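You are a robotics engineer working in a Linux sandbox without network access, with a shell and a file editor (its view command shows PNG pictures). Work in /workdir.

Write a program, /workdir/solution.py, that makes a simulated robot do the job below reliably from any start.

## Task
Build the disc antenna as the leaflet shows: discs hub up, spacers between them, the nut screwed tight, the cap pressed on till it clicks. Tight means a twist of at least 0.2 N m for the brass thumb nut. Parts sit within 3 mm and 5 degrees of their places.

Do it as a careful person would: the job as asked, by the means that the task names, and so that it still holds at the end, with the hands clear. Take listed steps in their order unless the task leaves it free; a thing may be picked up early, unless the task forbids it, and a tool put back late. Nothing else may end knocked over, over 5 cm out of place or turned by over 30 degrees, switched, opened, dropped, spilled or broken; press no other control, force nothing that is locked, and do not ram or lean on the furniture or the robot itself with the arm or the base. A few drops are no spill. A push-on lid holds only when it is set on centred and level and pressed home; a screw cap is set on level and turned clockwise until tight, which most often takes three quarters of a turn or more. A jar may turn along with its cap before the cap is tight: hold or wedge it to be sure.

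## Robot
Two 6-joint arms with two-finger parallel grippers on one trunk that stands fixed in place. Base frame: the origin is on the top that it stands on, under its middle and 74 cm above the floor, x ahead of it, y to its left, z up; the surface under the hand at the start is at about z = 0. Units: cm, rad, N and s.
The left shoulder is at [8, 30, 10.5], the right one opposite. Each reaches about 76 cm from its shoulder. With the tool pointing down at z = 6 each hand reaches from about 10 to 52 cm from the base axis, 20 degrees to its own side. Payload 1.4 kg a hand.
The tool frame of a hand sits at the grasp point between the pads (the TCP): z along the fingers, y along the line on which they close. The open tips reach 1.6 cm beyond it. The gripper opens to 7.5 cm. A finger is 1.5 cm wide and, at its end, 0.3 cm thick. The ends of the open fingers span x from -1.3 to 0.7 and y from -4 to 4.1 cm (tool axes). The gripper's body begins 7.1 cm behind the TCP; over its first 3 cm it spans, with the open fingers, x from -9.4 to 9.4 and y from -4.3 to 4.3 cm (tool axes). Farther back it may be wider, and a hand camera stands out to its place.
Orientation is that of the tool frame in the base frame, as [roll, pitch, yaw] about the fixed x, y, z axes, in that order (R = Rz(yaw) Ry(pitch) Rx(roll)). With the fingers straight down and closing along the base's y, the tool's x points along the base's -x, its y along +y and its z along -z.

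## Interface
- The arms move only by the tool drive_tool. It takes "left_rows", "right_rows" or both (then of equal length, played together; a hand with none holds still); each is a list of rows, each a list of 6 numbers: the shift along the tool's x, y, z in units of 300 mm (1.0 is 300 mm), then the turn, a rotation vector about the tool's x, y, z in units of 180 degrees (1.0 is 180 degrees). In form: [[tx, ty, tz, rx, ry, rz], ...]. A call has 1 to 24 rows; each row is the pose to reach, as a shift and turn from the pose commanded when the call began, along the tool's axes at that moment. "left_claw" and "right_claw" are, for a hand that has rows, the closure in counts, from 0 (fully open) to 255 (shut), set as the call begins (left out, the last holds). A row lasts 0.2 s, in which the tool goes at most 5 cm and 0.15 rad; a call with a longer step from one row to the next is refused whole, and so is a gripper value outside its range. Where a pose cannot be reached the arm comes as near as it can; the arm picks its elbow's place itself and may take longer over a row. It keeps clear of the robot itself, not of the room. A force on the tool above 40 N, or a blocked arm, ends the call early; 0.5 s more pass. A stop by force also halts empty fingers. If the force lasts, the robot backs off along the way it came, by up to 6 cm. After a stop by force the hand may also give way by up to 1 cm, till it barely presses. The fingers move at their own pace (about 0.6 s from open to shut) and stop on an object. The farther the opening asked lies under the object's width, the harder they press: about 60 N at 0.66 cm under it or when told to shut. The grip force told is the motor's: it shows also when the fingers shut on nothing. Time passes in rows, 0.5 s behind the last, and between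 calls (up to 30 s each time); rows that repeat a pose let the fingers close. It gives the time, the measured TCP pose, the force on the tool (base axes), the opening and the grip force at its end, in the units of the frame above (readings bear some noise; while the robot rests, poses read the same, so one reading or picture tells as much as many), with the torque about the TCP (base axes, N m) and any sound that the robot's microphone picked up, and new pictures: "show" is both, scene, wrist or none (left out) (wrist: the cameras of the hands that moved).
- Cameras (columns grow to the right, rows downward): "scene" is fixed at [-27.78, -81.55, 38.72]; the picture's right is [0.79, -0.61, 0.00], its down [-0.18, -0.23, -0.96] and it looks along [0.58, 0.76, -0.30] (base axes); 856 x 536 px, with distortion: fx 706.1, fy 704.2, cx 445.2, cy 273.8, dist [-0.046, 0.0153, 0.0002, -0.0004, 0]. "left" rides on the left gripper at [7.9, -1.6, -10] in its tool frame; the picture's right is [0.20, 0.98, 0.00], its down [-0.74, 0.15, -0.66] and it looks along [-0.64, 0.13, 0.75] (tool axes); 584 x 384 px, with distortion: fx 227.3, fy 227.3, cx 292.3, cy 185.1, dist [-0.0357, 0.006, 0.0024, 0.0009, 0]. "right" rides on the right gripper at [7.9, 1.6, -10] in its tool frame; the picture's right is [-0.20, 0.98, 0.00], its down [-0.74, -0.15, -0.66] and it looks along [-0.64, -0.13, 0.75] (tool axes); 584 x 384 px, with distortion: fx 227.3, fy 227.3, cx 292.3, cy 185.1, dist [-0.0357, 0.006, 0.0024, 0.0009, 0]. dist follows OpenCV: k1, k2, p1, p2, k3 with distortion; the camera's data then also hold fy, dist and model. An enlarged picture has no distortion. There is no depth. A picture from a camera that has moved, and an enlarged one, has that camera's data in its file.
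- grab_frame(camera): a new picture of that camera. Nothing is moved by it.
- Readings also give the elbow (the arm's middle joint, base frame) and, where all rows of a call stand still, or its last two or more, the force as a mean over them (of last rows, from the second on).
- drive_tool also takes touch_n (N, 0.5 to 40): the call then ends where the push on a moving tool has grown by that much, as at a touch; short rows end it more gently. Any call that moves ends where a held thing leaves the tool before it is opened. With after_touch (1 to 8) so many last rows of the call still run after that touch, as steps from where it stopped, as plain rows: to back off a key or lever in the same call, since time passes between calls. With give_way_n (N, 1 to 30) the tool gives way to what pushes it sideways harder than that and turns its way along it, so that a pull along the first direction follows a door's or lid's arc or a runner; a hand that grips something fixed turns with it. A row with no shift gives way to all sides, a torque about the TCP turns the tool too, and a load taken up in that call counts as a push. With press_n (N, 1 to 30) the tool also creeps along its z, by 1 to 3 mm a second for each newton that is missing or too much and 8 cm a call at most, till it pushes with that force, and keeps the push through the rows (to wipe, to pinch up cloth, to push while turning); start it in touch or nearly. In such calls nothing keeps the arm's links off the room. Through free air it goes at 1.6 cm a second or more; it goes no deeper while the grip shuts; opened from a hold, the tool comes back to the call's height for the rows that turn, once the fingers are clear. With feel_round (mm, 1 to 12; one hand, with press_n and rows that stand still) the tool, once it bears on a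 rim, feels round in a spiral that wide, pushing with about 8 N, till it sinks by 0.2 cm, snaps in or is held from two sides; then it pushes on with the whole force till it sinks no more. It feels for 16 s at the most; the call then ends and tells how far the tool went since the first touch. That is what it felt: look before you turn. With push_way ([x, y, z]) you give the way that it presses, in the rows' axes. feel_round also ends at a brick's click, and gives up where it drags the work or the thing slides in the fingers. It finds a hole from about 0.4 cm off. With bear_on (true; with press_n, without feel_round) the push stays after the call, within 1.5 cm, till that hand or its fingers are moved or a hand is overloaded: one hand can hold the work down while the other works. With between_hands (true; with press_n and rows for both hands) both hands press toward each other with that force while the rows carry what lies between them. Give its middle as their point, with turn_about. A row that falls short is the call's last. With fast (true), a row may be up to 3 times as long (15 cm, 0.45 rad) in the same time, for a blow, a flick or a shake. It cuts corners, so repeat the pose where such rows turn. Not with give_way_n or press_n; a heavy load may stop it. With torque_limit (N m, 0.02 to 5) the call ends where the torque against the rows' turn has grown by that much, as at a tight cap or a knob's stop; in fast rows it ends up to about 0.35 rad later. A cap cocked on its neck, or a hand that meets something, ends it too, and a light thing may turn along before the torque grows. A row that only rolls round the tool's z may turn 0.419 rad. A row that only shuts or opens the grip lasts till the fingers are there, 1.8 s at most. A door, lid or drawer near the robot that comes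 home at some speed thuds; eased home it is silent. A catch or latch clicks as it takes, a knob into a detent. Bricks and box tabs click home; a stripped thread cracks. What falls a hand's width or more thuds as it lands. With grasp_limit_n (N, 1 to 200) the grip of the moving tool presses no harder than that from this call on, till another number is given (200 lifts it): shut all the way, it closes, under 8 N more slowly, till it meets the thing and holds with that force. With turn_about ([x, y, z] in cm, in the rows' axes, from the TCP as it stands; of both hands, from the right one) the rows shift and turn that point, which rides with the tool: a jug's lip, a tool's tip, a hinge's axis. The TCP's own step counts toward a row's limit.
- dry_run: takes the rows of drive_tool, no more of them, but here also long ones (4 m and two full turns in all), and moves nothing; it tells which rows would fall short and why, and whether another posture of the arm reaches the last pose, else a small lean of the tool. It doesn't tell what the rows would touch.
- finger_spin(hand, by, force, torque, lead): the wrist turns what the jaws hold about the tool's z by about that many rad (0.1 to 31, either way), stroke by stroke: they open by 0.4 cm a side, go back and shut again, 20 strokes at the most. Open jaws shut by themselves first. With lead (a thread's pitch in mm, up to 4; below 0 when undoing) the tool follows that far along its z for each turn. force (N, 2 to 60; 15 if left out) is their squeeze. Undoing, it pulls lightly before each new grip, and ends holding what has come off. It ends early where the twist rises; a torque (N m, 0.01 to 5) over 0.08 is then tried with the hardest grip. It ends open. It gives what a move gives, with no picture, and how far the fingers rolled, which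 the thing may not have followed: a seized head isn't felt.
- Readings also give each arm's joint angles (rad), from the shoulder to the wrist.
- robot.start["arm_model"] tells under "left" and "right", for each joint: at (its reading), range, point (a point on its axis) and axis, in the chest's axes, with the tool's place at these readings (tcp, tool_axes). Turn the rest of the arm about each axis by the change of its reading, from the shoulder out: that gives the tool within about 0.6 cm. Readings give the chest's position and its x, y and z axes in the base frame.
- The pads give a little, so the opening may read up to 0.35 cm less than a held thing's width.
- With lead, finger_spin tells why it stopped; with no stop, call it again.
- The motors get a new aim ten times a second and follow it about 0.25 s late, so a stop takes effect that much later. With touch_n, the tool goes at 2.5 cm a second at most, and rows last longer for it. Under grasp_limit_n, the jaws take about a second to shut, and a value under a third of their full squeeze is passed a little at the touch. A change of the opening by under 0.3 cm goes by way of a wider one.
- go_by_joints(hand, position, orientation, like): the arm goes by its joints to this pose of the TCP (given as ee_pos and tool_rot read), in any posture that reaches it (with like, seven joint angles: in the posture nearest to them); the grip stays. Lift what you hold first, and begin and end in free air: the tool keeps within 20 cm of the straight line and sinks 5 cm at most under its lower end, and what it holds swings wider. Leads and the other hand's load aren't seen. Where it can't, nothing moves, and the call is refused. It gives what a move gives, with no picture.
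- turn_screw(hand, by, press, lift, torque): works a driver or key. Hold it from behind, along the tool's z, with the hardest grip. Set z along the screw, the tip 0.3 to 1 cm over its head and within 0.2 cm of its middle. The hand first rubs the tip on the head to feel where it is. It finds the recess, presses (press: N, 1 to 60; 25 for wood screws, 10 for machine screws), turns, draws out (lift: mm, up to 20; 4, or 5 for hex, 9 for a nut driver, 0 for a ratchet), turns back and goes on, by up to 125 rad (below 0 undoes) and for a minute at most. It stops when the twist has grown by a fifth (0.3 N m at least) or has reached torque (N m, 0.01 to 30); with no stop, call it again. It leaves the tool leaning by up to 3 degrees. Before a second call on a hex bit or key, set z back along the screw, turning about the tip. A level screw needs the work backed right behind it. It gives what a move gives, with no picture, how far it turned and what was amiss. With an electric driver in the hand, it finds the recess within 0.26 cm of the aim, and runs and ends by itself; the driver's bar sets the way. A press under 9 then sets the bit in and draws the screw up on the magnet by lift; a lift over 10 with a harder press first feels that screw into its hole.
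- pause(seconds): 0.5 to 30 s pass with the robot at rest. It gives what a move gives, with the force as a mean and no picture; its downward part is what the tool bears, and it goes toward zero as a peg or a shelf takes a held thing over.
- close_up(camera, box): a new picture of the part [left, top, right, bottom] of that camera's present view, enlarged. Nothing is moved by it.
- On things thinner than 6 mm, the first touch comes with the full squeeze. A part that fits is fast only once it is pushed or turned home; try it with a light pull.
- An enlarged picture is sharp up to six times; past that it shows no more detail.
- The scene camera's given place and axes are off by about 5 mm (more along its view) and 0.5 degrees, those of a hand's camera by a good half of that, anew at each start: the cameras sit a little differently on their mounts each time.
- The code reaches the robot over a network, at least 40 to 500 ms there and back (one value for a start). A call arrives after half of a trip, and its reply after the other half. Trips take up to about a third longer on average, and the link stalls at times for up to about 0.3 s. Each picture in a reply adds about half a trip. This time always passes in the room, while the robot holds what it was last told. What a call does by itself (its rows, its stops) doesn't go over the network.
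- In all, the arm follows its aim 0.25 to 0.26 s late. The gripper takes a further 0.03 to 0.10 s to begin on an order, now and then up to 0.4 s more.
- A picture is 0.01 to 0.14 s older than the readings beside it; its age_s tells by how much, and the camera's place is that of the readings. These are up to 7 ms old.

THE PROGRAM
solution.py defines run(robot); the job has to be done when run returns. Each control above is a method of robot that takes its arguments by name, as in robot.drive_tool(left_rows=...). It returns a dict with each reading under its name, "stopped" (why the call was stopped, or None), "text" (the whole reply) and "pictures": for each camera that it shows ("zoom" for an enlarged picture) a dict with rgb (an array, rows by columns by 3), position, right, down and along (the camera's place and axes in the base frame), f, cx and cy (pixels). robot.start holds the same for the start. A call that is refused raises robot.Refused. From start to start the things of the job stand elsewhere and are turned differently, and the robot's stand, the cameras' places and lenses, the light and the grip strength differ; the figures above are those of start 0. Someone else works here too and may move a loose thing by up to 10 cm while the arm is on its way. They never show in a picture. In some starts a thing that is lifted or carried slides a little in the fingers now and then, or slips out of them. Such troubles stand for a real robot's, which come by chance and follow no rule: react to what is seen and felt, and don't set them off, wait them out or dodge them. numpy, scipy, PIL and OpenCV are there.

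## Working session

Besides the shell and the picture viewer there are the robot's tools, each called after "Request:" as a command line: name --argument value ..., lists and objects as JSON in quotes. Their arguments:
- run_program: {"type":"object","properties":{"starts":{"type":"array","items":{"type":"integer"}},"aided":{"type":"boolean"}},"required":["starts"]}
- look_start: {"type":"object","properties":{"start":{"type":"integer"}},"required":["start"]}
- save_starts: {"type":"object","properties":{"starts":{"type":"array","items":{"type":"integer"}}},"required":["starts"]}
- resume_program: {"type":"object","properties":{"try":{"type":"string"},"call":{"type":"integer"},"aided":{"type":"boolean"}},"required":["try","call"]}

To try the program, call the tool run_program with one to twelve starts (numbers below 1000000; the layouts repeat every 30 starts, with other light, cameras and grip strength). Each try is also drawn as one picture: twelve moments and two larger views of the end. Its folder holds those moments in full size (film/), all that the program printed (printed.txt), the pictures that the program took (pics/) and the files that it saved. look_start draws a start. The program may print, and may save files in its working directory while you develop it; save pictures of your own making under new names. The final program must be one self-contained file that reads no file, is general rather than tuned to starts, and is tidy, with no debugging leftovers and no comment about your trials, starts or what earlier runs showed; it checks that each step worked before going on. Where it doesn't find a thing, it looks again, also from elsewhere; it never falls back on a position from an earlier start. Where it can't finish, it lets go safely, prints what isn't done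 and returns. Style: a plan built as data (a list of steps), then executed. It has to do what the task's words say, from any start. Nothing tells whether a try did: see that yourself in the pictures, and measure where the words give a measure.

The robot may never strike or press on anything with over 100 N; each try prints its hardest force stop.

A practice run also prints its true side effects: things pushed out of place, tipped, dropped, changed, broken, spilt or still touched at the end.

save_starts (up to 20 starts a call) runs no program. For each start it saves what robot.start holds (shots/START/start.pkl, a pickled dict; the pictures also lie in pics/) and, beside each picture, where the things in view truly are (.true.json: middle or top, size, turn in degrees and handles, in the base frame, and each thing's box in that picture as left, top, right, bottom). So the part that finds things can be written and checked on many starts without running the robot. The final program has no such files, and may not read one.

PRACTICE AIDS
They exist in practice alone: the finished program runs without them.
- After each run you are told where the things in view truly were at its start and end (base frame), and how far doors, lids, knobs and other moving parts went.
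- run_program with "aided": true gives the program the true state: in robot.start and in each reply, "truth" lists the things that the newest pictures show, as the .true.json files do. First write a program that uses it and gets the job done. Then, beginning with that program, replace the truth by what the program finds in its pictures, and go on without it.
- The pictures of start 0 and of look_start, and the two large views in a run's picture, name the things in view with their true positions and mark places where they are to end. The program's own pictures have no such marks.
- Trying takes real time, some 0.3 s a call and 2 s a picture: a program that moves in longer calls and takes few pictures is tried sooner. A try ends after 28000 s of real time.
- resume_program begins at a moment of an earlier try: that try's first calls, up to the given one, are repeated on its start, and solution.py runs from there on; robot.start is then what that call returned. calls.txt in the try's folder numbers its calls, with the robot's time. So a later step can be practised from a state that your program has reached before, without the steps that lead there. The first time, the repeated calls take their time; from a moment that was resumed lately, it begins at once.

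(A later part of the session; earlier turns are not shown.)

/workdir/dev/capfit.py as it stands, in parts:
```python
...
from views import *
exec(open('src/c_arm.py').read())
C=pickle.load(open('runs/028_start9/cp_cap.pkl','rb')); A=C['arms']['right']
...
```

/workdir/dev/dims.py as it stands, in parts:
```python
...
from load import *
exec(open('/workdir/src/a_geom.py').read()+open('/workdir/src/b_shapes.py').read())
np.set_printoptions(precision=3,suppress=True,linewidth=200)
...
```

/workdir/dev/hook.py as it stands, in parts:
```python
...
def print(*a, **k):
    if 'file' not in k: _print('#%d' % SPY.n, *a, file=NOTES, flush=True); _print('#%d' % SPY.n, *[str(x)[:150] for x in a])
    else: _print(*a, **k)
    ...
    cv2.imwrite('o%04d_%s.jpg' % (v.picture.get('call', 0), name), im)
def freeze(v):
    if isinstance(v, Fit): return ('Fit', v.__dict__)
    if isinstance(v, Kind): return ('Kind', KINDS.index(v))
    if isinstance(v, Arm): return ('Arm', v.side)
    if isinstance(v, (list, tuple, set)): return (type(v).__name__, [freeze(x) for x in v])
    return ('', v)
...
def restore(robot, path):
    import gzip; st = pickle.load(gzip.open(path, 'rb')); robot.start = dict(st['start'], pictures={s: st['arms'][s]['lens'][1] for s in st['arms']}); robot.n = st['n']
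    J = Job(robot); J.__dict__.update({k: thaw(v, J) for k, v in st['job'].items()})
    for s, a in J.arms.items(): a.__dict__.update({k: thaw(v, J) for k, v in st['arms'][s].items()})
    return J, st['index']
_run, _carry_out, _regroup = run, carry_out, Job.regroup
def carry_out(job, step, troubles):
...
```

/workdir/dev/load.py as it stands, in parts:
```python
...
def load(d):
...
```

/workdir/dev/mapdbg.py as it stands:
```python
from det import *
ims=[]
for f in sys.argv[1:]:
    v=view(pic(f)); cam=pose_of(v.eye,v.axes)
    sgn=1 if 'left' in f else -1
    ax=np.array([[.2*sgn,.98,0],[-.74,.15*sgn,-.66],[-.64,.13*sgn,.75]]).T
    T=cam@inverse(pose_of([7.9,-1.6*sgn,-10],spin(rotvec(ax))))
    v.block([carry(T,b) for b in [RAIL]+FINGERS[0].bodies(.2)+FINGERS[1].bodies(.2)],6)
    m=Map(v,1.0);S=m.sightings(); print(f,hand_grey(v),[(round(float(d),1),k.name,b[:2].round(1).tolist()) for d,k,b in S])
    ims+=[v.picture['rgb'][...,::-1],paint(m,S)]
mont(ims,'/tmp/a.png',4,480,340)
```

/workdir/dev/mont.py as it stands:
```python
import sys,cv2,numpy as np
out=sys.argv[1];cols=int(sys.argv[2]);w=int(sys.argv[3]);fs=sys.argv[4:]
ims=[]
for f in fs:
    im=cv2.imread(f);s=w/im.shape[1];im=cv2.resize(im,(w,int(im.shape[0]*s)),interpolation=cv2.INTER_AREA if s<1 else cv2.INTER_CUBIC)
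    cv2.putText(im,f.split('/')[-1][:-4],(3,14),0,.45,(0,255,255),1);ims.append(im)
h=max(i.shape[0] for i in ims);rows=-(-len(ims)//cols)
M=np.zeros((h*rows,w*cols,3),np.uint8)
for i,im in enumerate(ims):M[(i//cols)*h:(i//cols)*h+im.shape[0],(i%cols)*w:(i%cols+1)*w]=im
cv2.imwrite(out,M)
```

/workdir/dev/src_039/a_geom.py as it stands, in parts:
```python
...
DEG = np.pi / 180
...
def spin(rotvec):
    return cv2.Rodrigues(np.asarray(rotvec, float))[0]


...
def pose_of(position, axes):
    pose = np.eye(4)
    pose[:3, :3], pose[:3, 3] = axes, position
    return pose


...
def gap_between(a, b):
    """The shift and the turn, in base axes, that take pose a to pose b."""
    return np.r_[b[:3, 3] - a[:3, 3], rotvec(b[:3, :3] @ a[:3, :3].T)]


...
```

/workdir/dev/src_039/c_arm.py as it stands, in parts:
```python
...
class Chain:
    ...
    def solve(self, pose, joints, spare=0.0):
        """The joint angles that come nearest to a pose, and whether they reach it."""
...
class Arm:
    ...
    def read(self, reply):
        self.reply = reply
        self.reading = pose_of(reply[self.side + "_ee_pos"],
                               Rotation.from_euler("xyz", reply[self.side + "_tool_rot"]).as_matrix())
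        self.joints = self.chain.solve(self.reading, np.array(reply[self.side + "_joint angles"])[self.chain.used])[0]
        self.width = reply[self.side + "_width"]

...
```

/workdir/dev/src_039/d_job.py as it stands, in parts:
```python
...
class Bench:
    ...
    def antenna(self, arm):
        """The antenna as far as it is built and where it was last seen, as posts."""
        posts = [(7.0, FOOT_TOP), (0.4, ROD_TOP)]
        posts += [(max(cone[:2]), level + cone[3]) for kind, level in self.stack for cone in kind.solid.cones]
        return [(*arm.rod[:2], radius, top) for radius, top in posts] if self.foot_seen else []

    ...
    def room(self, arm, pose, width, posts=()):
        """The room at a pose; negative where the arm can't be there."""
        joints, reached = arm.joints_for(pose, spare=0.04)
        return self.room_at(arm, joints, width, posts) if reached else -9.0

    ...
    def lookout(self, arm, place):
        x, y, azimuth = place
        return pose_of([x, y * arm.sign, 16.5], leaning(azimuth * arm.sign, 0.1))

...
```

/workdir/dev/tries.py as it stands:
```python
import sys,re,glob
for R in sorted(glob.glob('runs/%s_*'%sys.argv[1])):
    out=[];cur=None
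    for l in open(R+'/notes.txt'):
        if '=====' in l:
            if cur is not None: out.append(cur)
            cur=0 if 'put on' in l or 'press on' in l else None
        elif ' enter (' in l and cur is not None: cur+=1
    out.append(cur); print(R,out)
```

```bash
cd /workdir; python dev/tries.py 039; awk '/===== put on the gold/,/#262 /' runs/039_start114/notes.txt | cut -c1-210 | head -30; grep -n -B26 -A40 '^#790 screw' runs/039_start116/notes.txt | grep -v learn | cut -c1-170
```

```text
runs/039_start108 [1, 1, 1, 1, 1, 1, 1, 1, 1, 1, 1, 2, 1]
runs/039_start109 [1, 1, 1, 1, 1, 1, 1, 1, 1, 1, 1, 1, 1]
runs/039_start110 [1, 1, 1, 1, 1, 1, 1, 1, 1, 1, 1, 2, 1]
runs/039_start111 [1, 3, 1, 1, 1, 1, 1, 1, 1, 1, 1, 1, 1]
runs/039_start112 [1, 1, 1, 1, 1, 1, 1, 1, 1, 1, 1, 2, 1]
runs/039_start114 [2, 1, 1, 1, 0]
runs/039_start115 [1, 1, 1, 1, 1, 1, 1, 1, 1, 1, 1, 1, 1]
runs/039_start116 [1, 1, 1, 1, 1, 1, 1, 1, 1, 1, 1, 1, 1]
runs/039_start117 [1, 1, 1, 1, 1, 1, 1, 1, 1, 1, 1, 1, 1]
runs/039_start66 [1, 1, 1, 1, 1, 1, 1, 1, 1, 1, 2, 1, 1]
runs/039_start68 [1, 1, 1, 1, 1, 1, 1, 1, 1, 1, 1, 2, 1]
runs/039_start98 [1, 1, 1, 1, 1, 1, 1, 1, 1, 1, 1, 1, 1]
#227 ===== put on the gold disc real 282 cpu 25
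#246 sighting 1.98 [ 35.91 -14.88   0.4 ]
#247 inspect gold disc score 0.39 [ 1.84  0.62 -1.37] [-7.99 -0.41] True
#249 sighting 1.94 [ 35.69 -14.75   0.4 ]
#250 inspect gold disc score 0.38 [ 1.23  1.46 -2.5 ] [-10.98   3.57] True
#256 sighting 1.83 [ 35.83 -14.65   0.4 ]
#257 inspect gold disc score 0.39 [ 1.68  1.92 -3.73] [-6.97  5.23] True
#260 put on the gold disc: no gold disc is in sight and in reach
#281 sighting 2.02 [ 35.91 -14.88   0.4 ]
#282 askew 0.29 [0.16 0.68 0.71] [ 0.04 -0.4   0.91] upright 0.38
#282 inspect gold disc score 0.38 [ 1.07  1.28 -1.19] [0.82 7.07] True
#284 sighting 1.92 [ 35.82 -14.75   0.4 ]
#285 askew 0.00 [0. 0. 0.] [0. 0. 1.] upright 0.41
#285 inspect gold disc score 0.41 [ 1.44  2.12 -3.54] [-6.72  4.96] True
#291 sighting 1.92 [ 35.83 -14.78   0.4 ]
#292 askew 0.00 [0. 0. 0.] [0. 0. 1.] upright 0.42
#292 inspect gold disc score 0.42 [ 1.9   2.36 -4.09] [-0.26  4.22] True
#295 put on the gold disc: no gold disc is in sight and in reach
#316 sighting 1.92 [ 35.91 -14.88   0.4 ]
#317 askew 0.00 [0. 0. 0.] [0. 0. 1.] upright 0.48
#317 inspect gold disc score 0.48 [ 3.87  2.57 -4.2 ] [-1.16  4.13] True
#319 sighting 1.90 [ 35.82 -14.75   0.4 ]
#320 askew 0.00 [0. 0. 0.] [0. 0. 1.] upright 0.37
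#320 inspect gold disc score 0.37 [ 0.29  1.15 -0.9 ] [ 3.89 11.82] True
#326 sighting 1.84 [ 35.83 -14.65   0.4 ]
#327 askew 0.00 [0. 0. 0.] [0. 0. 1.] upright 0.40
#327 inspect gold disc score 0.40 [ 2.31  2.4  -4.45] [-2.99 -9.09] True
#330 put on the gold disc: no gold disc is in sight and in reach
#351 sighting 2.02 [ 35.91 -14.88   0.4 ]
#352 askew 0.00 [0. 0. 0.] [0. 0. 1.] upright 0.46
492-#755 twist 0.12 -0.02 gap 0.02 2.33
493-#756 twist 0.17 0.04 gap 0.02 2.33
494-#757 twist 0.18 0.03 gap 0.01 2.33
495-#758 twist 0.21 0.05 gap 0.01 2.33
496-#761 nut 0.79 disc 0.87 gap -0.01 (0.01) [0.   0.06 0.03]
498-#764 twist 0.19 0.06 gap 0.00 2.36
499-#765 twist 0.13 -0.01 gap 0.00 2.36
500-#766 twist 0.15 -0.01 gap 0.00 2.34
501-#767 twist 0.14 -0.01 gap 0.00 2.34
502-#770 nut 0.80 disc 0.86 gap -0.02 (0.00) [-0.01  0.01 -0.01]
504-#773 twist 0.16 0.03 gap 0.00 2.31
505-#774 twist 0.20 0.06 gap 0.00 2.31
506-#775 twist 0.24 0.08 gap 0.00 2.31
507-#776 twist 0.23 0.08 gap 0.00 2.31
508-#779 nut 0.84 disc 0.86 gap -0.02 (0.00) [ 0.   -0.04 -0.03]
510-#782 twist 0.29 0.15 gap 0.00 2.32
511-#783 twist 0.31 0.18 gap 0.00 2.32
512-#784 twist 0.38 0.22 gap 0.00 2.32
513-#785 twist 0.14 -0.01 gap 0.00 2.32
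514-#786 !! ["right OOR: row 1 (row 1: the arm can't take that pose from this posture"]
515-#788 nut 0.87 disc 0.88 gap -0.02 (0.00) [-0.37 -0.54 -0.07]
517:#790 screw the nut tight: the fingers do not shut on the nut: they stand 0.01 cm apart
518-#794 stroke right 19 34.00
519-#794   go via 2 room -0.9
520-#796 on rod brass thumb nut score 0.85 [ 0.25  0.76 -0.02] [ 0.09 -0.    0.  ]
522-#800 nut 0.83 disc 0.86 gap -0.03 (0.00) [ 0.01  0.05 -0.06]
524-#803 twist 0.41 0.26 gap 0.00 2.36
525-#804 twist 0.48 0.33 gap 0.00 2.33
526-#805 twist 0.47 0.32 gap 0.00 2.33
527-#809 ===== press on the cap till it clicks real 1199 cpu 73
528-#811 sighting 0.62 [ 38.55 -45.24   0.4 ]
529-#812 inspect red cap score 0.89 [-0.25  0.28  0.12] [-1.68 -2.13] True
531-#812 azimuth 0 0.00 lean 32.00 []
532-#814 inspect red cap score 0.87 [0.08 0.21 0.09] [-1.42 -1.65] True
534-#817 inspect red cap score 0.82 [ 0.05 -0.22  0.02] [-1.13 -1.38] True
536-#820 down [ 0.08  0.02  0.1   0.11 -0.04 -0.25]
537-#821 gripped 1.28 58.40
538-#824 held score 0.93 [ 0.78 -0.03  2.09] [-0.03  0.02  0.03] [ 0.38 -0.91 -0.24] 1.28
539-#826 held score 0.88 [ 0.78 -0.03  2.09] [-0.01 -0.    0.02] [ 0.1  -0.07 -0.06] 1.28
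540-#827 on rod brass thumb nut score 0.88 [-0.29  0.31 -0.05] [0.12 0.02 0.  ]
542-#830 on rod brass thumb nut score 0.85 [ 0.03  0.   -0.06] [-0.09 -0.07  0.  ]
544-#834 held score 0.89 [ 0.78 -0.03  2.09] [-0.01 -0.    0.02] [-0.02 -0.05  0.01] 1.28
545-#835 on rod brass thumb nut score 0.84 [-0.    0.03 -0.04] [ 0.06 -0.06  0.  ]
547-#839 enter (0, 0) [-0.03  0.09 -0.75 -0.09 -0.1   0.12] [ 2.61 -1.39  4.9 ] -0.08
548-#840 held score 0.89 [ 0.77 -0.03  2.09] [-0.02 -0.    0.02] [ 0.02 -0.02 -0.01] 1.28
549-#841 press 0.00 -0.11 [2.2, 1.5, 5.7] 1.28
550-#842 press 0.30 -0.02 [0.3, -0.4, 9.7] 1.28
551-#843 !! ['heard: snap']
552-#843 press 0.60 0.18 [-1.4, -3.0, 13.5] 1.28
553-#847 on rod red cap score 0.85 [ 0.1  -0.14 -0.01] [-0.02 -1.78  0.  ]
555-#848 The antenna is built.
```

```bash
cd /workdir/dev && ls ../runs/039_start114/pics | grep left.png | tr '\n' ' '; python mapdbg.py $(ls ../runs/039_start114/pics/*_left.png | awk -F/ '{split($NF,a,"_"); if (a[1]>255) print}' | head -8) 2>&1 | cut -c1-330
```

```text
000_left.png 004_left.png 021_left.png 060_left.png 171_left.png 265_left.png 267_left.png 269_left.png 271_left.png 273_left.png 303_left.png 305_left.png 307_left.png 309_left.png 311_left.png 340_left.png 342_left.png 344_left.png 347_left.png 349_left.png 378_left.png 380_left.png 382_left.png 384_left.png 386_left.png 415_left.png 417_left.png 419_left.png 421_left.png 423_left.png 452_left.png 454_left.png 456_left.png 458_left.png 460_left.png ../runs/039_start114/pics/265_left.png [28.42  28.184 25.01 ] [(2.3, 'white spacer', [23.6, 38.0])]
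../runs/039_start114/pics/267_left.png [29.203 28.934 25.689] [(2.0, 'white spacer', [23.5, 37.9]), (2.4, 'white spacer', [37.6, 33.3])]
../runs/039_start114/pics/269_left.png [27.77  27.542 24.499] [(0.1, 'gold disc', [17.1, 43.0]), (0.3, 'small silver disc', [21.7, 36.1]), (1.5, 'copper disc', [17.1, 43.0]), (1.7, 'gold disc', [21.7, 36.1]), (1.9, 'white spacer', [18.4, 31.7]), (2.1, 'white spacer', [13.5, 62.5]), (2.3, 'white spacer', [15.6, 62.1])]
../runs/039_start114/pics/271_left.png [26.473 25.944 22.623] [(0.4, 'brass thumb nut', [31.7, -11.8]), (1.0, 'small silver disc', [33.0, -6.5]), (1.5, 'black spacer', [25.0, -5.5]), (1.7, 'black spacer', [23.1, -1.4]), (1.8, 'black spacer', [25.0, -1.3]), (1.8, 'black spacer', [27.2, -1.1]), (1.8, 'black spacer', [34.7, -0.7]),
../runs/039_start114/pics/273_left.png [24.849 24.689 21.928] [(1.9, 'white spacer', [12.8, 64.2]), (2.4, 'white spacer', [15.1, 64.0])]
../runs/039_start114/pics/303_left.png [26.87  26.603 23.551] [(2.2, 'white spacer', [23.8, 37.9])]
../runs/039_start114/pics/305_left.png [31.507 31.243 27.835] [(2.0, 'white spacer', [23.5, 37.9]), (2.5, 'white spacer', [42.7, 40.0])]
../runs/039_start114/pics/307_left.png [25.93  25.754 22.862] [(0.1, 'gold disc', [17.2, 43.0]), (0.3, 'small silver disc', [21.7, 36.1]), (1.5, 'copper disc', [17.2, 43.0]), (1.7, 'gold disc', [21.7, 36.1]), (1.8, 'white spacer', [18.4, 31.7]), (2.3, 'white spacer', [15.4, 62.1]), (2.3, 'white spacer', [13.6, 62.4])]
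```

View /tmp/a.png

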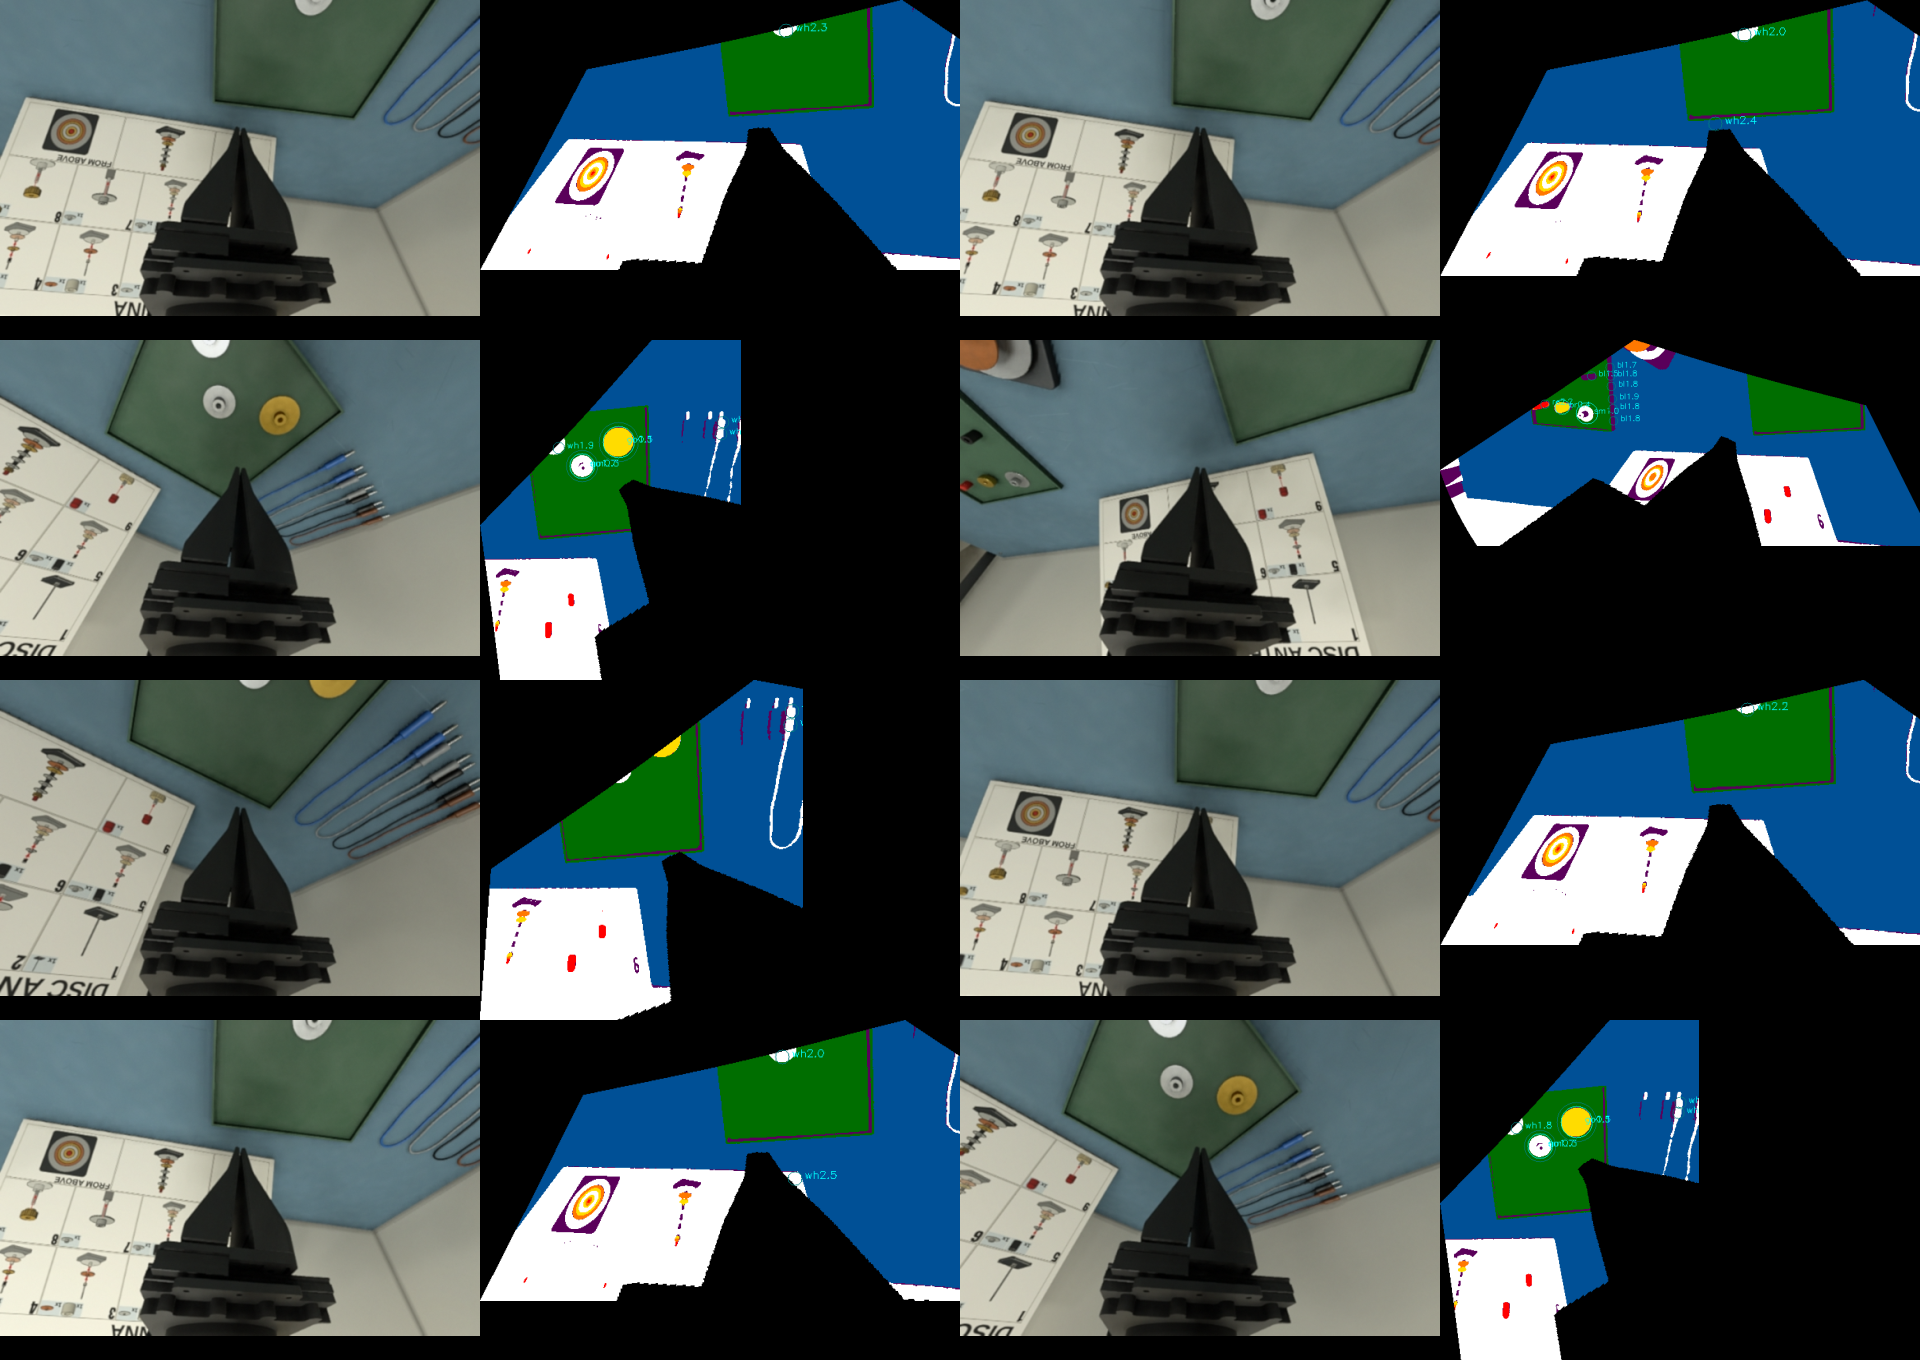

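```bash
cd /workdir && cat > dev/offline.py <<'E'
import sys,gzip,pickle; sys.path[:0]=['/workdir']
import builtins
src=''.join(open('/workdir/src/'+f).read() for f in ('a_geom.py','b_shapes.py','c_arm.py','d_job.py'))
hook=open('/workdir/dev/hook.py').read()
exec(src); exec(hook[hook.index('def freeze'):hook.index('_run, _carry_out')]); note=lambda *a: print(*a); overlay=lambda *a: None
np.set_printoptions(precision=2, suppress=True, linewidth=220)
class R: pass
def job(path): return restore(R(),path)[0]
E
cat > /tmp/s.py <<'E'
exec(open('/workdir/dev/offline.py').read())
import glob
for d in sorted(glob.glob('runs/03[89]_*')):
    J=job(sorted(glob.glob(d+'/cp*.gz'))[6]); out=[]
    for a in J.arms.values():
        out.append(np.array([J.room(a,J.lookout(a,l),0,J.antenna(a)) for l in J.LOOKOUTS]).round(1))
    print(d[5:],*out)
E
python /tmp/s.py; python dev/show.py runs/039_start116 780 792 | cut -c1-330; cat dev/show.py
```

```text
038_start100 [ 9.7 15.8 12.1 11.7 15.5 16.4 -9. ] [ 9.5 15.8 12.  11.7 15.5 16.3 -9. ]
038_start102 [ 9.7 15.9 12.2 11.8 15.5 16.4 -9. ] [ 9.7 15.9 12.2 11.7 15.5 16.4 -9. ]
038_start103 [ 9.7 15.8 12.2 11.7 15.5 16.3  9.1] [ 9.7 15.8 12.2 11.7 15.5 16.3 -9. ]
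038_start107 [ 9.7 15.9 12.2 11.7 15.5 16.4 -9. ] [ 9.7 15.9 12.2 11.7 15.5 16.4 -9. ]
038_start113 [ 9.7 15.9 12.2 11.7 15.5 16.3 -9. ] [ 9.6 15.8 12.2 11.7 15.5 16.3 -9. ]
038_start114 [-9.  15.8 -9.  11.5 15.6 16.1 -9. ] [ 9.7 15.8 12.2 11.7 15.5 16.4 -9. ]
038_start90 [ 9.7 15.8 12.1 11.7 15.5 16.3 -9. ] [ 9.7 15.8 12.2 11.7 15.5 16.3 -9. ]
038_start91 [ 9.7 15.8 12.2 11.7 15.5 16.4 -9. ] [ 9.7 15.8 12.2 11.7 15.5 16.3 -9. ]
038_start95 [ 9.7 15.9 12.2 11.7 15.5 16.3 -9. ] [ 9.7 15.9 12.2 11.7 15.5 16.4 -9. ]
038_start96 [ 9.7 15.8 12.1 11.7 15.5 16.3 -9. ] [ 9.6 15.8 12.1 11.7 14.5 16.3  9.1]
038_start98 [ 9.7 15.9 12.2 11.7 14.9 16.3 -9. ] [ 9.7 15.9 12.2 11.7 15.5 16.4 -9. ]
038_start99 [ 9.7 15.9 12.2 11.7 12.8 16.4 -9. ] [ 9.6 15.9 12.2 11.7 15.5 16.4 -9. ]
039_start108 [ 9.6 15.8 12.1 11.7 15.5 16.4 -9. ] [ 9.7 15.8 12.2 11.7 15.5 16.3 -9. ]
039_start109 [ 9.7 15.9 12.2 11.7 15.5 16.3 -9. ] [ 9.7 15.8 12.2 11.7 12.4 16.4 -9. ]
039_start110 [ 9.7 15.9 12.2 11.7 15.5 16.3  9.1] [ 9.6 15.9 12.1 11.7 11.7 16.4  9.1]
039_start111 [ 9.7 15.8 12.2 11.7 15.5 16.3 -9. ] [ 9.7 15.8 -9.  11.7 15.5 16.3 -9. ]
039_start112 [ 9.7 15.9 12.2 11.7 15.5 16.3 -9. ] [ 9.7 15.8 12.2 11.7 15.5 16.3 -9. ]
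039_start114 [-9.  15.8 -9.  11.5 15.6 16.1 -9. ] [ 9.7 15.8 12.2 11.7 15.5 16.4 -9. ]
039_start115 [ 9.7 13.1 12.2 11.7  5.4 16.3 -9. ] [ 9.6 15.8 12.1 11.7 15.5 16.3 -9. ]
039_start116 [ 9.7 15.8 12.2 11.7 15.5 16.3 -9. ] [ 9.7 15.8 12.  11.7 12.8 16.3 -9. ]
039_start117 [ 9.7 15.8 12.2 11.7 15.5 16.3 -9. ] [ 9.6 15.8 10.2 11.7 10.3 16.3 -9. ]
039_start66 [ 9.7 15.9 12.2 11.7 15.5 16.4 -9. ] [ 9.7 15.9 12.2 11.7 14.8 16.4 -9. ]
039_start68 [ 9.7 15.8 12.2 11.7 15.  16.3 -9. ] [ 9.7 15.8 12.2 11.7 15.5 16.3 -9. ]
039_start98 [ 9.7 15.9 12.2 11.7 14.8 16.3 -9. ] [ 9.7 15.9 12.2 11.7 15.5 16.4 -9. ]
780 r 2 None [22.67, -11.06, 19.68] q [ 0.65 -0.27  1.8   1.27  1.06 -0.96] F [-4.2, -1.3, -4.2] T [-0.05, -0.09, -0.09] w 3.83 
781 r 4 255 [22.62, -10.97, 19.71] q [ 0.66 -0.27  1.8   1.27  1.06 -0.97] F [1.2, -0.8, 0.2] T [0.11, 0.31, 0.03] w 2.32 
782 r 6 None [22.19, -11.24, 19.69] q [ 0.75 -0.39  1.9   1.1   1.3  -0.45] F [3.4, -1.0, 3.7] T [0.25, 0.1, 0.25] w 2.32 
783 r 6 None [21.87, -11.11, 19.68] q [ 0.89 -0.42  1.93  1.06  1.6   0.02] F [-2.8, -4.8, -0.3] T [0.29, -0.19, 0.29] w 2.32 
784 r 5 None [21.51, -10.87, 19.66] q [ 0.99 -0.38  1.89  1.12  1.82  0.4 ] F [-3.6, -4.1, 0.8] T [-0.01, -0.17, 0.34] w 2.32 
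785 r 5 None [21.36, -10.47, 19.72] q [ 1.06 -0.28  1.8   1.26  2.    0.82] F [-4.7, -2.1, 1.4] T [-0.18, -0.22, 0.11] w 2.32 
786 r 4 126 [21.2, -10.4, 19.68] q [ 1.07 -0.28  1.8   1.26  1.99  0.82] F [0.2, 1.0, 2.0] T [0.03, 0.09, 0.01] w 3.83 
787 r 19 None [23.9, -9.69, 20.92] q [ 0.63 -0.26  1.77  1.22  1.   -0.97] F [-3.7, 4.7, 1.3] T [-0.07, 0.0, -0.22] w 3.83 
789 r 3 None [23.79, -9.84, 20.92] q [ 0.62 -0.28  1.8   1.2   0.99 -0.98] F [3.4, 6.9, 8.7] T [0.02, 0.13, -0.2] w 3.83 
790 r 4 255 [22.33, -10.14, 20.88] q [ 0.63 -0.29  1.8   1.24  0.96 -0.97] F [-1.0, 5.0, 12.4] T [-0.15, -0.02, -0.1] w 0.01 
791 r 3 None [22.28, -10.87, 24.03] q [ 0.61 -0.24  1.62  1.41  0.98 -0.98] F [-3.8, -0.2, -4.7] T [0.11, 0.06, -0.03] w 0.01 
792 l 3 248 [22.53, 38.32, 16.24] q [-0.46 -0.26  1.89  1.4   1.58  0.03] F [-3.0, -3.6, -3.8] T [0.05, 0.09, 0.05] w 0.14 
import pickle,sys,numpy as np
np.set_printoptions(precision=2,suppress=True,linewidth=220)
L=pickle.load(open(sys.argv[1]+'/log.pkl','rb')); a,b=map(int,sys.argv[2:4])
for e in L:
    if a<=e['n']<=b and e['name']=='drive_tool':
        s='left' if 'left_rows' in e['kw'] else 'right'; r=e['r']
        print(e['n'],s[0],len(e['kw'][s+'_rows']),e['kw'].get(s+'_claw'),r[s+'_ee_pos'],'q',np.array(r[s+'_joint angles'])[[0,1,3,4,5,6]],'F',r[s+'_force'],'T',r[s+'_wrist_torque'],'w',r[s+'_width'],(r['stopped'] or '')[:40])
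```

```bash
cd /workdir && python - <<'E'
import pickle,numpy as np
np.set_printoptions(precision=3,suppress=True,linewidth=200)
L=pickle.load(open('runs/039_start116/log.pkl','rb'))
for e in L:
    if e['n'] in (785,786,787,789,790):
        print(e['n'],[l for l in e['r']['text'].split('\n') if not l.startswith(('left_','chest','right_w','right_e','right_g','right_f'))]); print(np.array(e['kw']['right_rows'])[[0,-1]]*[30,30,30,180,180,180])
    if e['n'] in (779,788,796): print(e['n'],[(t['name'],t['centre'],t.get('tilt')) for t in e['r']['truth'] if 'foot' in t['name'] or 'nut' in t['name']])
E
grep -l OOR runs/03[389]_*/notes.txt | xargs grep -h OOR | cut -c1-150; cd dev;  python mont.py /tmp/b.png 2 500 ../runs/039_start116/o0779_nut.jpg ../runs/039_start116/o0788_nut.jpg
```

```text
779 [('antenna foot', [22.3, -10.3, 10.4], 0), ('brass thumb nut', [22.3, -10.3, 18.6], 0)]
785 ['t: 1045.1', 'right_tool_rot: [-3.135, 0.552, -2.974]', 'right_joint angles: [1.063, -0.279, 0.0, 1.801, 1.258, 1.998, 0.82]', "right joints allow a turn about the tool's z of: [1.222, -3.142]"]
[[-0.004  0.042 -0.003  2.803  0.113  4.134]
 [-0.036  0.17  -0.002 11.212  0.452 16.534]]
786 ['t: 1046.5', 'right_tool_rot: [-3.14, 0.548, -2.976]', 'right_mean force: [0.15, 0.56, 1.34]', 'right_joint angles: [1.068, -0.279, 0.0, 1.801, 1.26, 1.993, 0.824]', "right hand out of reach, approached as far as the arm can: row 1 (row 1: the arm can't take that pose from this posture; short by 0.0 cm and 0.052 rad)", "right joints allow a turn about the tool's z of: [1.222, -3.142]"]
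[[-0.  0. -0.  0.  0.  0.]
 [-0.  0. -0.  0.  0.  0.]]
787 ['t: 1050.9', 'right_tool_rot: [-3.082, 0.688, -1.4]', 'right_joint angles: [0.627, -0.257, 0.0, 1.773, 1.216, 0.998, -0.972]', "right joints allow a turn about the tool's z of: [3.316, -1.047]"]
[[ -0.861  -0.314   0.32   -3.289  -2.396  -5.459]
 [ -1.208  -0.836   0.463 -47.928  -3.52  -74.357]]
788 [('antenna foot', [21.9, -10.5, 10.5], 1), ('brass thumb nut', [22.0, -10.7, 18.7], 1)]
789 ['t: 1052.3', 'right_tool_rot: [-3.049, 0.698, -1.374]', 'right_joint angles: [0.623, -0.284, 0.0, 1.801, 1.197, 0.995, -0.983]', "right joints allow a turn about the tool's z of: [3.316, -1.047]"]
[[-0.046  0.043 -0.165  0.466 -0.833 -0.152]
 [ 0.943  0.99  -0.182 -0.097  1.5    1.149]]
790 ['t: 1053.9', 'right_tool_rot: [-3.122, 0.707, -1.416]', 'right_mean force: [-0.56, 5.48, 11.92]', 'right_joint angles: [0.628, -0.295, 0.0, 1.805, 1.243, 0.965, -0.969]', "right joints allow a turn about the tool's z of: [3.316, -1.047]"]
[[-0.  0.  0. -0.  0.  0.]
 [-0.  0.  0. -0.  0.  0.]]
796 [('antenna foot', [21.8, -10.3, 10.4], 0), ('brass thumb nut', [21.8, -10.3, 18.6], 0)]
#415 !! ["left OOR: row 1 (row 1: the arm would meet the robot's body"]
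#323 !! ["left OOR: row 1 (row 1: the arm would meet the robot's body"]
#423 !! ["left OOR: row 1 (row 1: the arm would meet the robot's body"]
#241 !! ["right OOR: row 1 (row 1: the arm would meet the robot's body"]
#786 !! ["right OOR: row 1 (row 1: the arm can't take that pose from this posture"]
```

View /tmp/b.png

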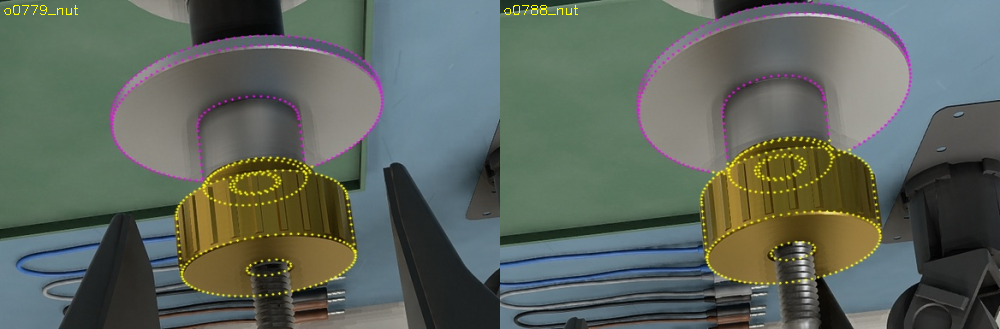

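```bash
cd /workdir && cat > /tmp/s.py <<'E'
exec(open('/workdir/dev/offline.py').read())
import glob
d='runs/039_start116'
J=job(sorted(glob.glob(d+'/cp*.gz'))[-3]); a=J.arms['right']; print(a.chain.limits.T)
L=pickle.load(open(d+'/log.pkl','rb'))
for cp in sorted(glob.glob(d+'/cp*.gz'))[-4:]:
    a=job(cp).arms['right']; print(cp,'droop deg',a.droop/DEG)
# integrate the commands
for d,side in (('runs/039_start116','right'),)+tuple((f[:-10],'left' if 'left OOR' in open(f).read() else 'right') for f in glob.glob('runs/03[389]_*/notes.txt') if 'meet the robot' in open(f).read()):
    L=pickle.load(open(d+'/log.pkl','rb')); J=job(d+'/cp0000.gz'); a=J.arms[side]; C=a.reading; hot=0; print(d)
    out=[]
    for e in L:
        if e['name']!='drive_tool' or side+'_rows' not in e['kw']: continue
        r=np.array(e['kw'][side+'_rows'][-1]); C=C@pose_of(r[:3]*30,spin(r[3:]*np.pi)); a.read(e['r'])
        g=gap_between(a.reading,C); q,ok=a.chain.solve(C,a.joints)
        oor='out of reach' in e['r']['text']
        out.append((oor,'%d gap %s qcmd %s %s %s'%(e['n'],(g*[1,1,1,57,57,57]).round(1),q.round(2),ok,[l[:200] for l in e['r']['text'].split('\n') if 'out of reach' in l or 'stopped' in l])))
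        if e['r']['stopped']: C=a.reading
    for i,(o,s) in enumerate(out):
        if o: [print('  ',x[1]) for x in out[i-2:i+6]]; break
E
python /tmp/s.py
```

```text
[[-2.58 -1.54  0.42 -1.54  0.03 -2.06]
 [ 3.02  2.06  3.05  1.54  3.11  2.06]]
runs/039_start116/cp0519.gz droop deg [ 0.2  -0.09  0.14 -0.16  0.12  0.15]
runs/039_start116/cp0557.gz droop deg [ 0.04 -0.06 -0.16 -0.07 -0.03 -0.02]
runs/039_start116/cp0790.gz droop deg [ 0.92 -0.69  0.78  1.06  1.03  0.39]
runs/039_start116/cp0809.gz droop deg [ 2.14 -1.18  1.04  0.01  0.51  1.68]
runs/039_start116
   784 gap [ 0.6 -0.1  0.1  0.2 -1.1 -3.1] qcmd [ 0.99 -0.37  1.89  1.11  1.86  0.43] True []
   785 gap [ 0.7 -0.4  0.1 -0.6 -2.  -2.4] qcmd [ 1.06 -0.28  1.8   1.26  2.04  0.84] True []
   786 gap [ 0.9 -0.4  0.1 -0.8 -2.2 -2.5] qcmd [ 1.06 -0.28  1.8   1.26  2.04  0.84] True ["right hand out of reach, approached as far as the arm can: row 1 (row 1: the arm can't take that pose from this posture; short by 0.0 cm and 0.052 rad)"]
   787 gap [-0.5 -1.8 -0.8 -5.4 -0.9 -2.4] qcmd [ 0.64 -0.28  1.8   1.25  1.1  -0.95] True []
   789 gap [-1.2 -2.6 -1.2 -7.7  1.  -3.7] qcmd [ 0.65 -0.32  1.83  1.27  1.12 -0.93] True []
   790 gap [ 0.2 -2.3 -1.2 -7.8 -2.3 -3.8] qcmd [ 0.65 -0.32  1.83  1.27  1.12 -0.93] True []
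   791 gap [-0.1 -0.2  0.  -1.1 -2.  -1.9] qcmd [ 0.64 -0.28  1.64  1.37  1.04 -0.93] True []
   793 gap [-0.9 -0.2  0.2 -0.9 -2.1 -3.3] qcmd [-0.47 -0.3   1.9   1.42  1.59  0.04] True []
runs/033_start64
   320 gap [ 0.2 -0.1 -0.  -0.2 -0.4 -0.6] qcmd [ 0.62 -0.7   2.66  0.63  1.87  0.38] True []
   321 gap [ 0.1 -0.1  0.   0.2 -0.3 -0.5] qcmd [ 0.62 -0.7   2.69  0.59  1.88  0.38] True []
   323 gap [ 0.1 -0.1 -0.4  0.  -0.6  0.6] qcmd [ 0.63 -0.69  2.72  0.56  1.89  0.4 ] True ["left hand out of reach, approached as far as the arm can: row 1 (row 1: the arm would meet the robot's body; short by 0.4 cm and 0.017 rad)"]
   324 gap [ 0.2 -0.1 -0.3  0.1 -0.6  0.6] qcmd [ 0.63 -0.69  2.72  0.56  1.89  0.4 ] True []
   325 gap [-0.1  0.2 -0.4  0.5  0.2  0.3] qcmd [ 0.63 -0.73  2.55  0.76  1.88  0.39] True []
   326 gap [-0.3 -0.1 -0.4 -0.4  0.5  0.1] qcmd [-0.47 -0.27  1.91  1.44  1.62  0.04] True []
   328 gap [-0.4 -0.1 -0.4 -0.2  0.1 -0.4] qcmd [ 0.   -0.33  1.95  1.46  1.6  -0.02] True []
   331 gap [ 0.1 -0.  -0.3  0.1 -1.1  1. ] qcmd [ 0.46 -0.36  2.34  0.88  2.19  1.05] True []
runs/033_start68
   239 gap [ 0.1  0.2 -0.1  0.7 -0.3 -0.1] qcmd [ 0.88 -0.8   2.72  0.71  1.85  0.56] True []
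   240 gap [ 0.2  0.1 -0.   0.3 -0.7 -0.1] qcmd [ 0.89 -0.8   2.74  0.68  1.87  0.57] True []
   241 gap [ 0.1  0.  -0.5 -0.4 -0.3  1. ] qcmd [ 0.89 -0.79  2.75  0.67  1.86  0.55] True ["right hand out of reach, approached as far as the arm can: row 1 (row 1: the arm would meet the robot's body; short by 0.4 cm and 0.017 rad)"]
   242 gap [ 0.1 -0.  -0.5 -0.3 -0.3  0.8] qcmd [ 0.89 -0.79  2.75  0.67  1.86  0.55] True []
   243 gap [-0.1 -0.2 -0.4 -1.1  0.2  1.2] qcmd [ 0.89 -0.81  2.54  0.9   1.85  0.53] True []
   245 gap [ 0.3  0.3 -0.2 -0.   0.3  1.4] qcmd [-0.44 -0.25  1.88  1.38  1.56  0.01] True []
   246 gap [-0.1  0.2 -0.3 -0.4  0.4  1.4] qcmd [ 0.01 -0.32  1.93  1.4   1.55 -0.03] True []
   248 gap [ 0.2  0.4 -0.2 -0.5 -0.1  0.6] qcmd [ 0.02  0.14  1.52  1.34  1.57 -0.01] True []
runs/033_start62
   413 gap [ 0.1 -0.2 -0.  -0.2 -0.5  0.5] qcmd [ 0.98 -0.5   2.63  0.46  1.71  0.25] True []
   414 gap [ 0.2 -0.1 -0.2 -0.1 -0.6  0.6] qcmd [ 0.98 -0.49  2.65  0.44  1.71  0.25] True []
   415 gap [ 0.2 -0.1 -0.6  0.  -0.5  0.7] qcmd [ 0.98 -0.48  2.66  0.41  1.71  0.26] True ["left hand out of reach, approached as far as the arm can: row 1 (row 1: the arm would meet the robot's body; short by 0.5 cm and 0.0 rad)"]
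   416 gap [ 0.2 -0.1 -0.6 -0.4 -0.3  0.7] qcmd [ 0.98 -0.48  2.66  0.41  1.71  0.26] True []
   417 gap [-0.   0.2 -0.6  0.5  0.1  0.2] qcmd [ 0.99 -0.54  2.48  0.67  1.72  0.25] True []
   418 gap [-0.2 -0.1 -0.5 -0.5  0.2 -0.1] qcmd [-0.47 -0.27  1.93  1.42  1.59  0.09] True []
   420 gap [-0.3 -0.  -0.6 -0.1  0.5 -0.3] qcmd [ 0.   -0.35  1.97  1.44  1.59  0.07] True []
   422 gap [ 0.1 -0.  -0.6  0.3 -0.1 -0.3] qcmd [-0.    0.12  1.57  1.36  1.6   0.06] True []
```

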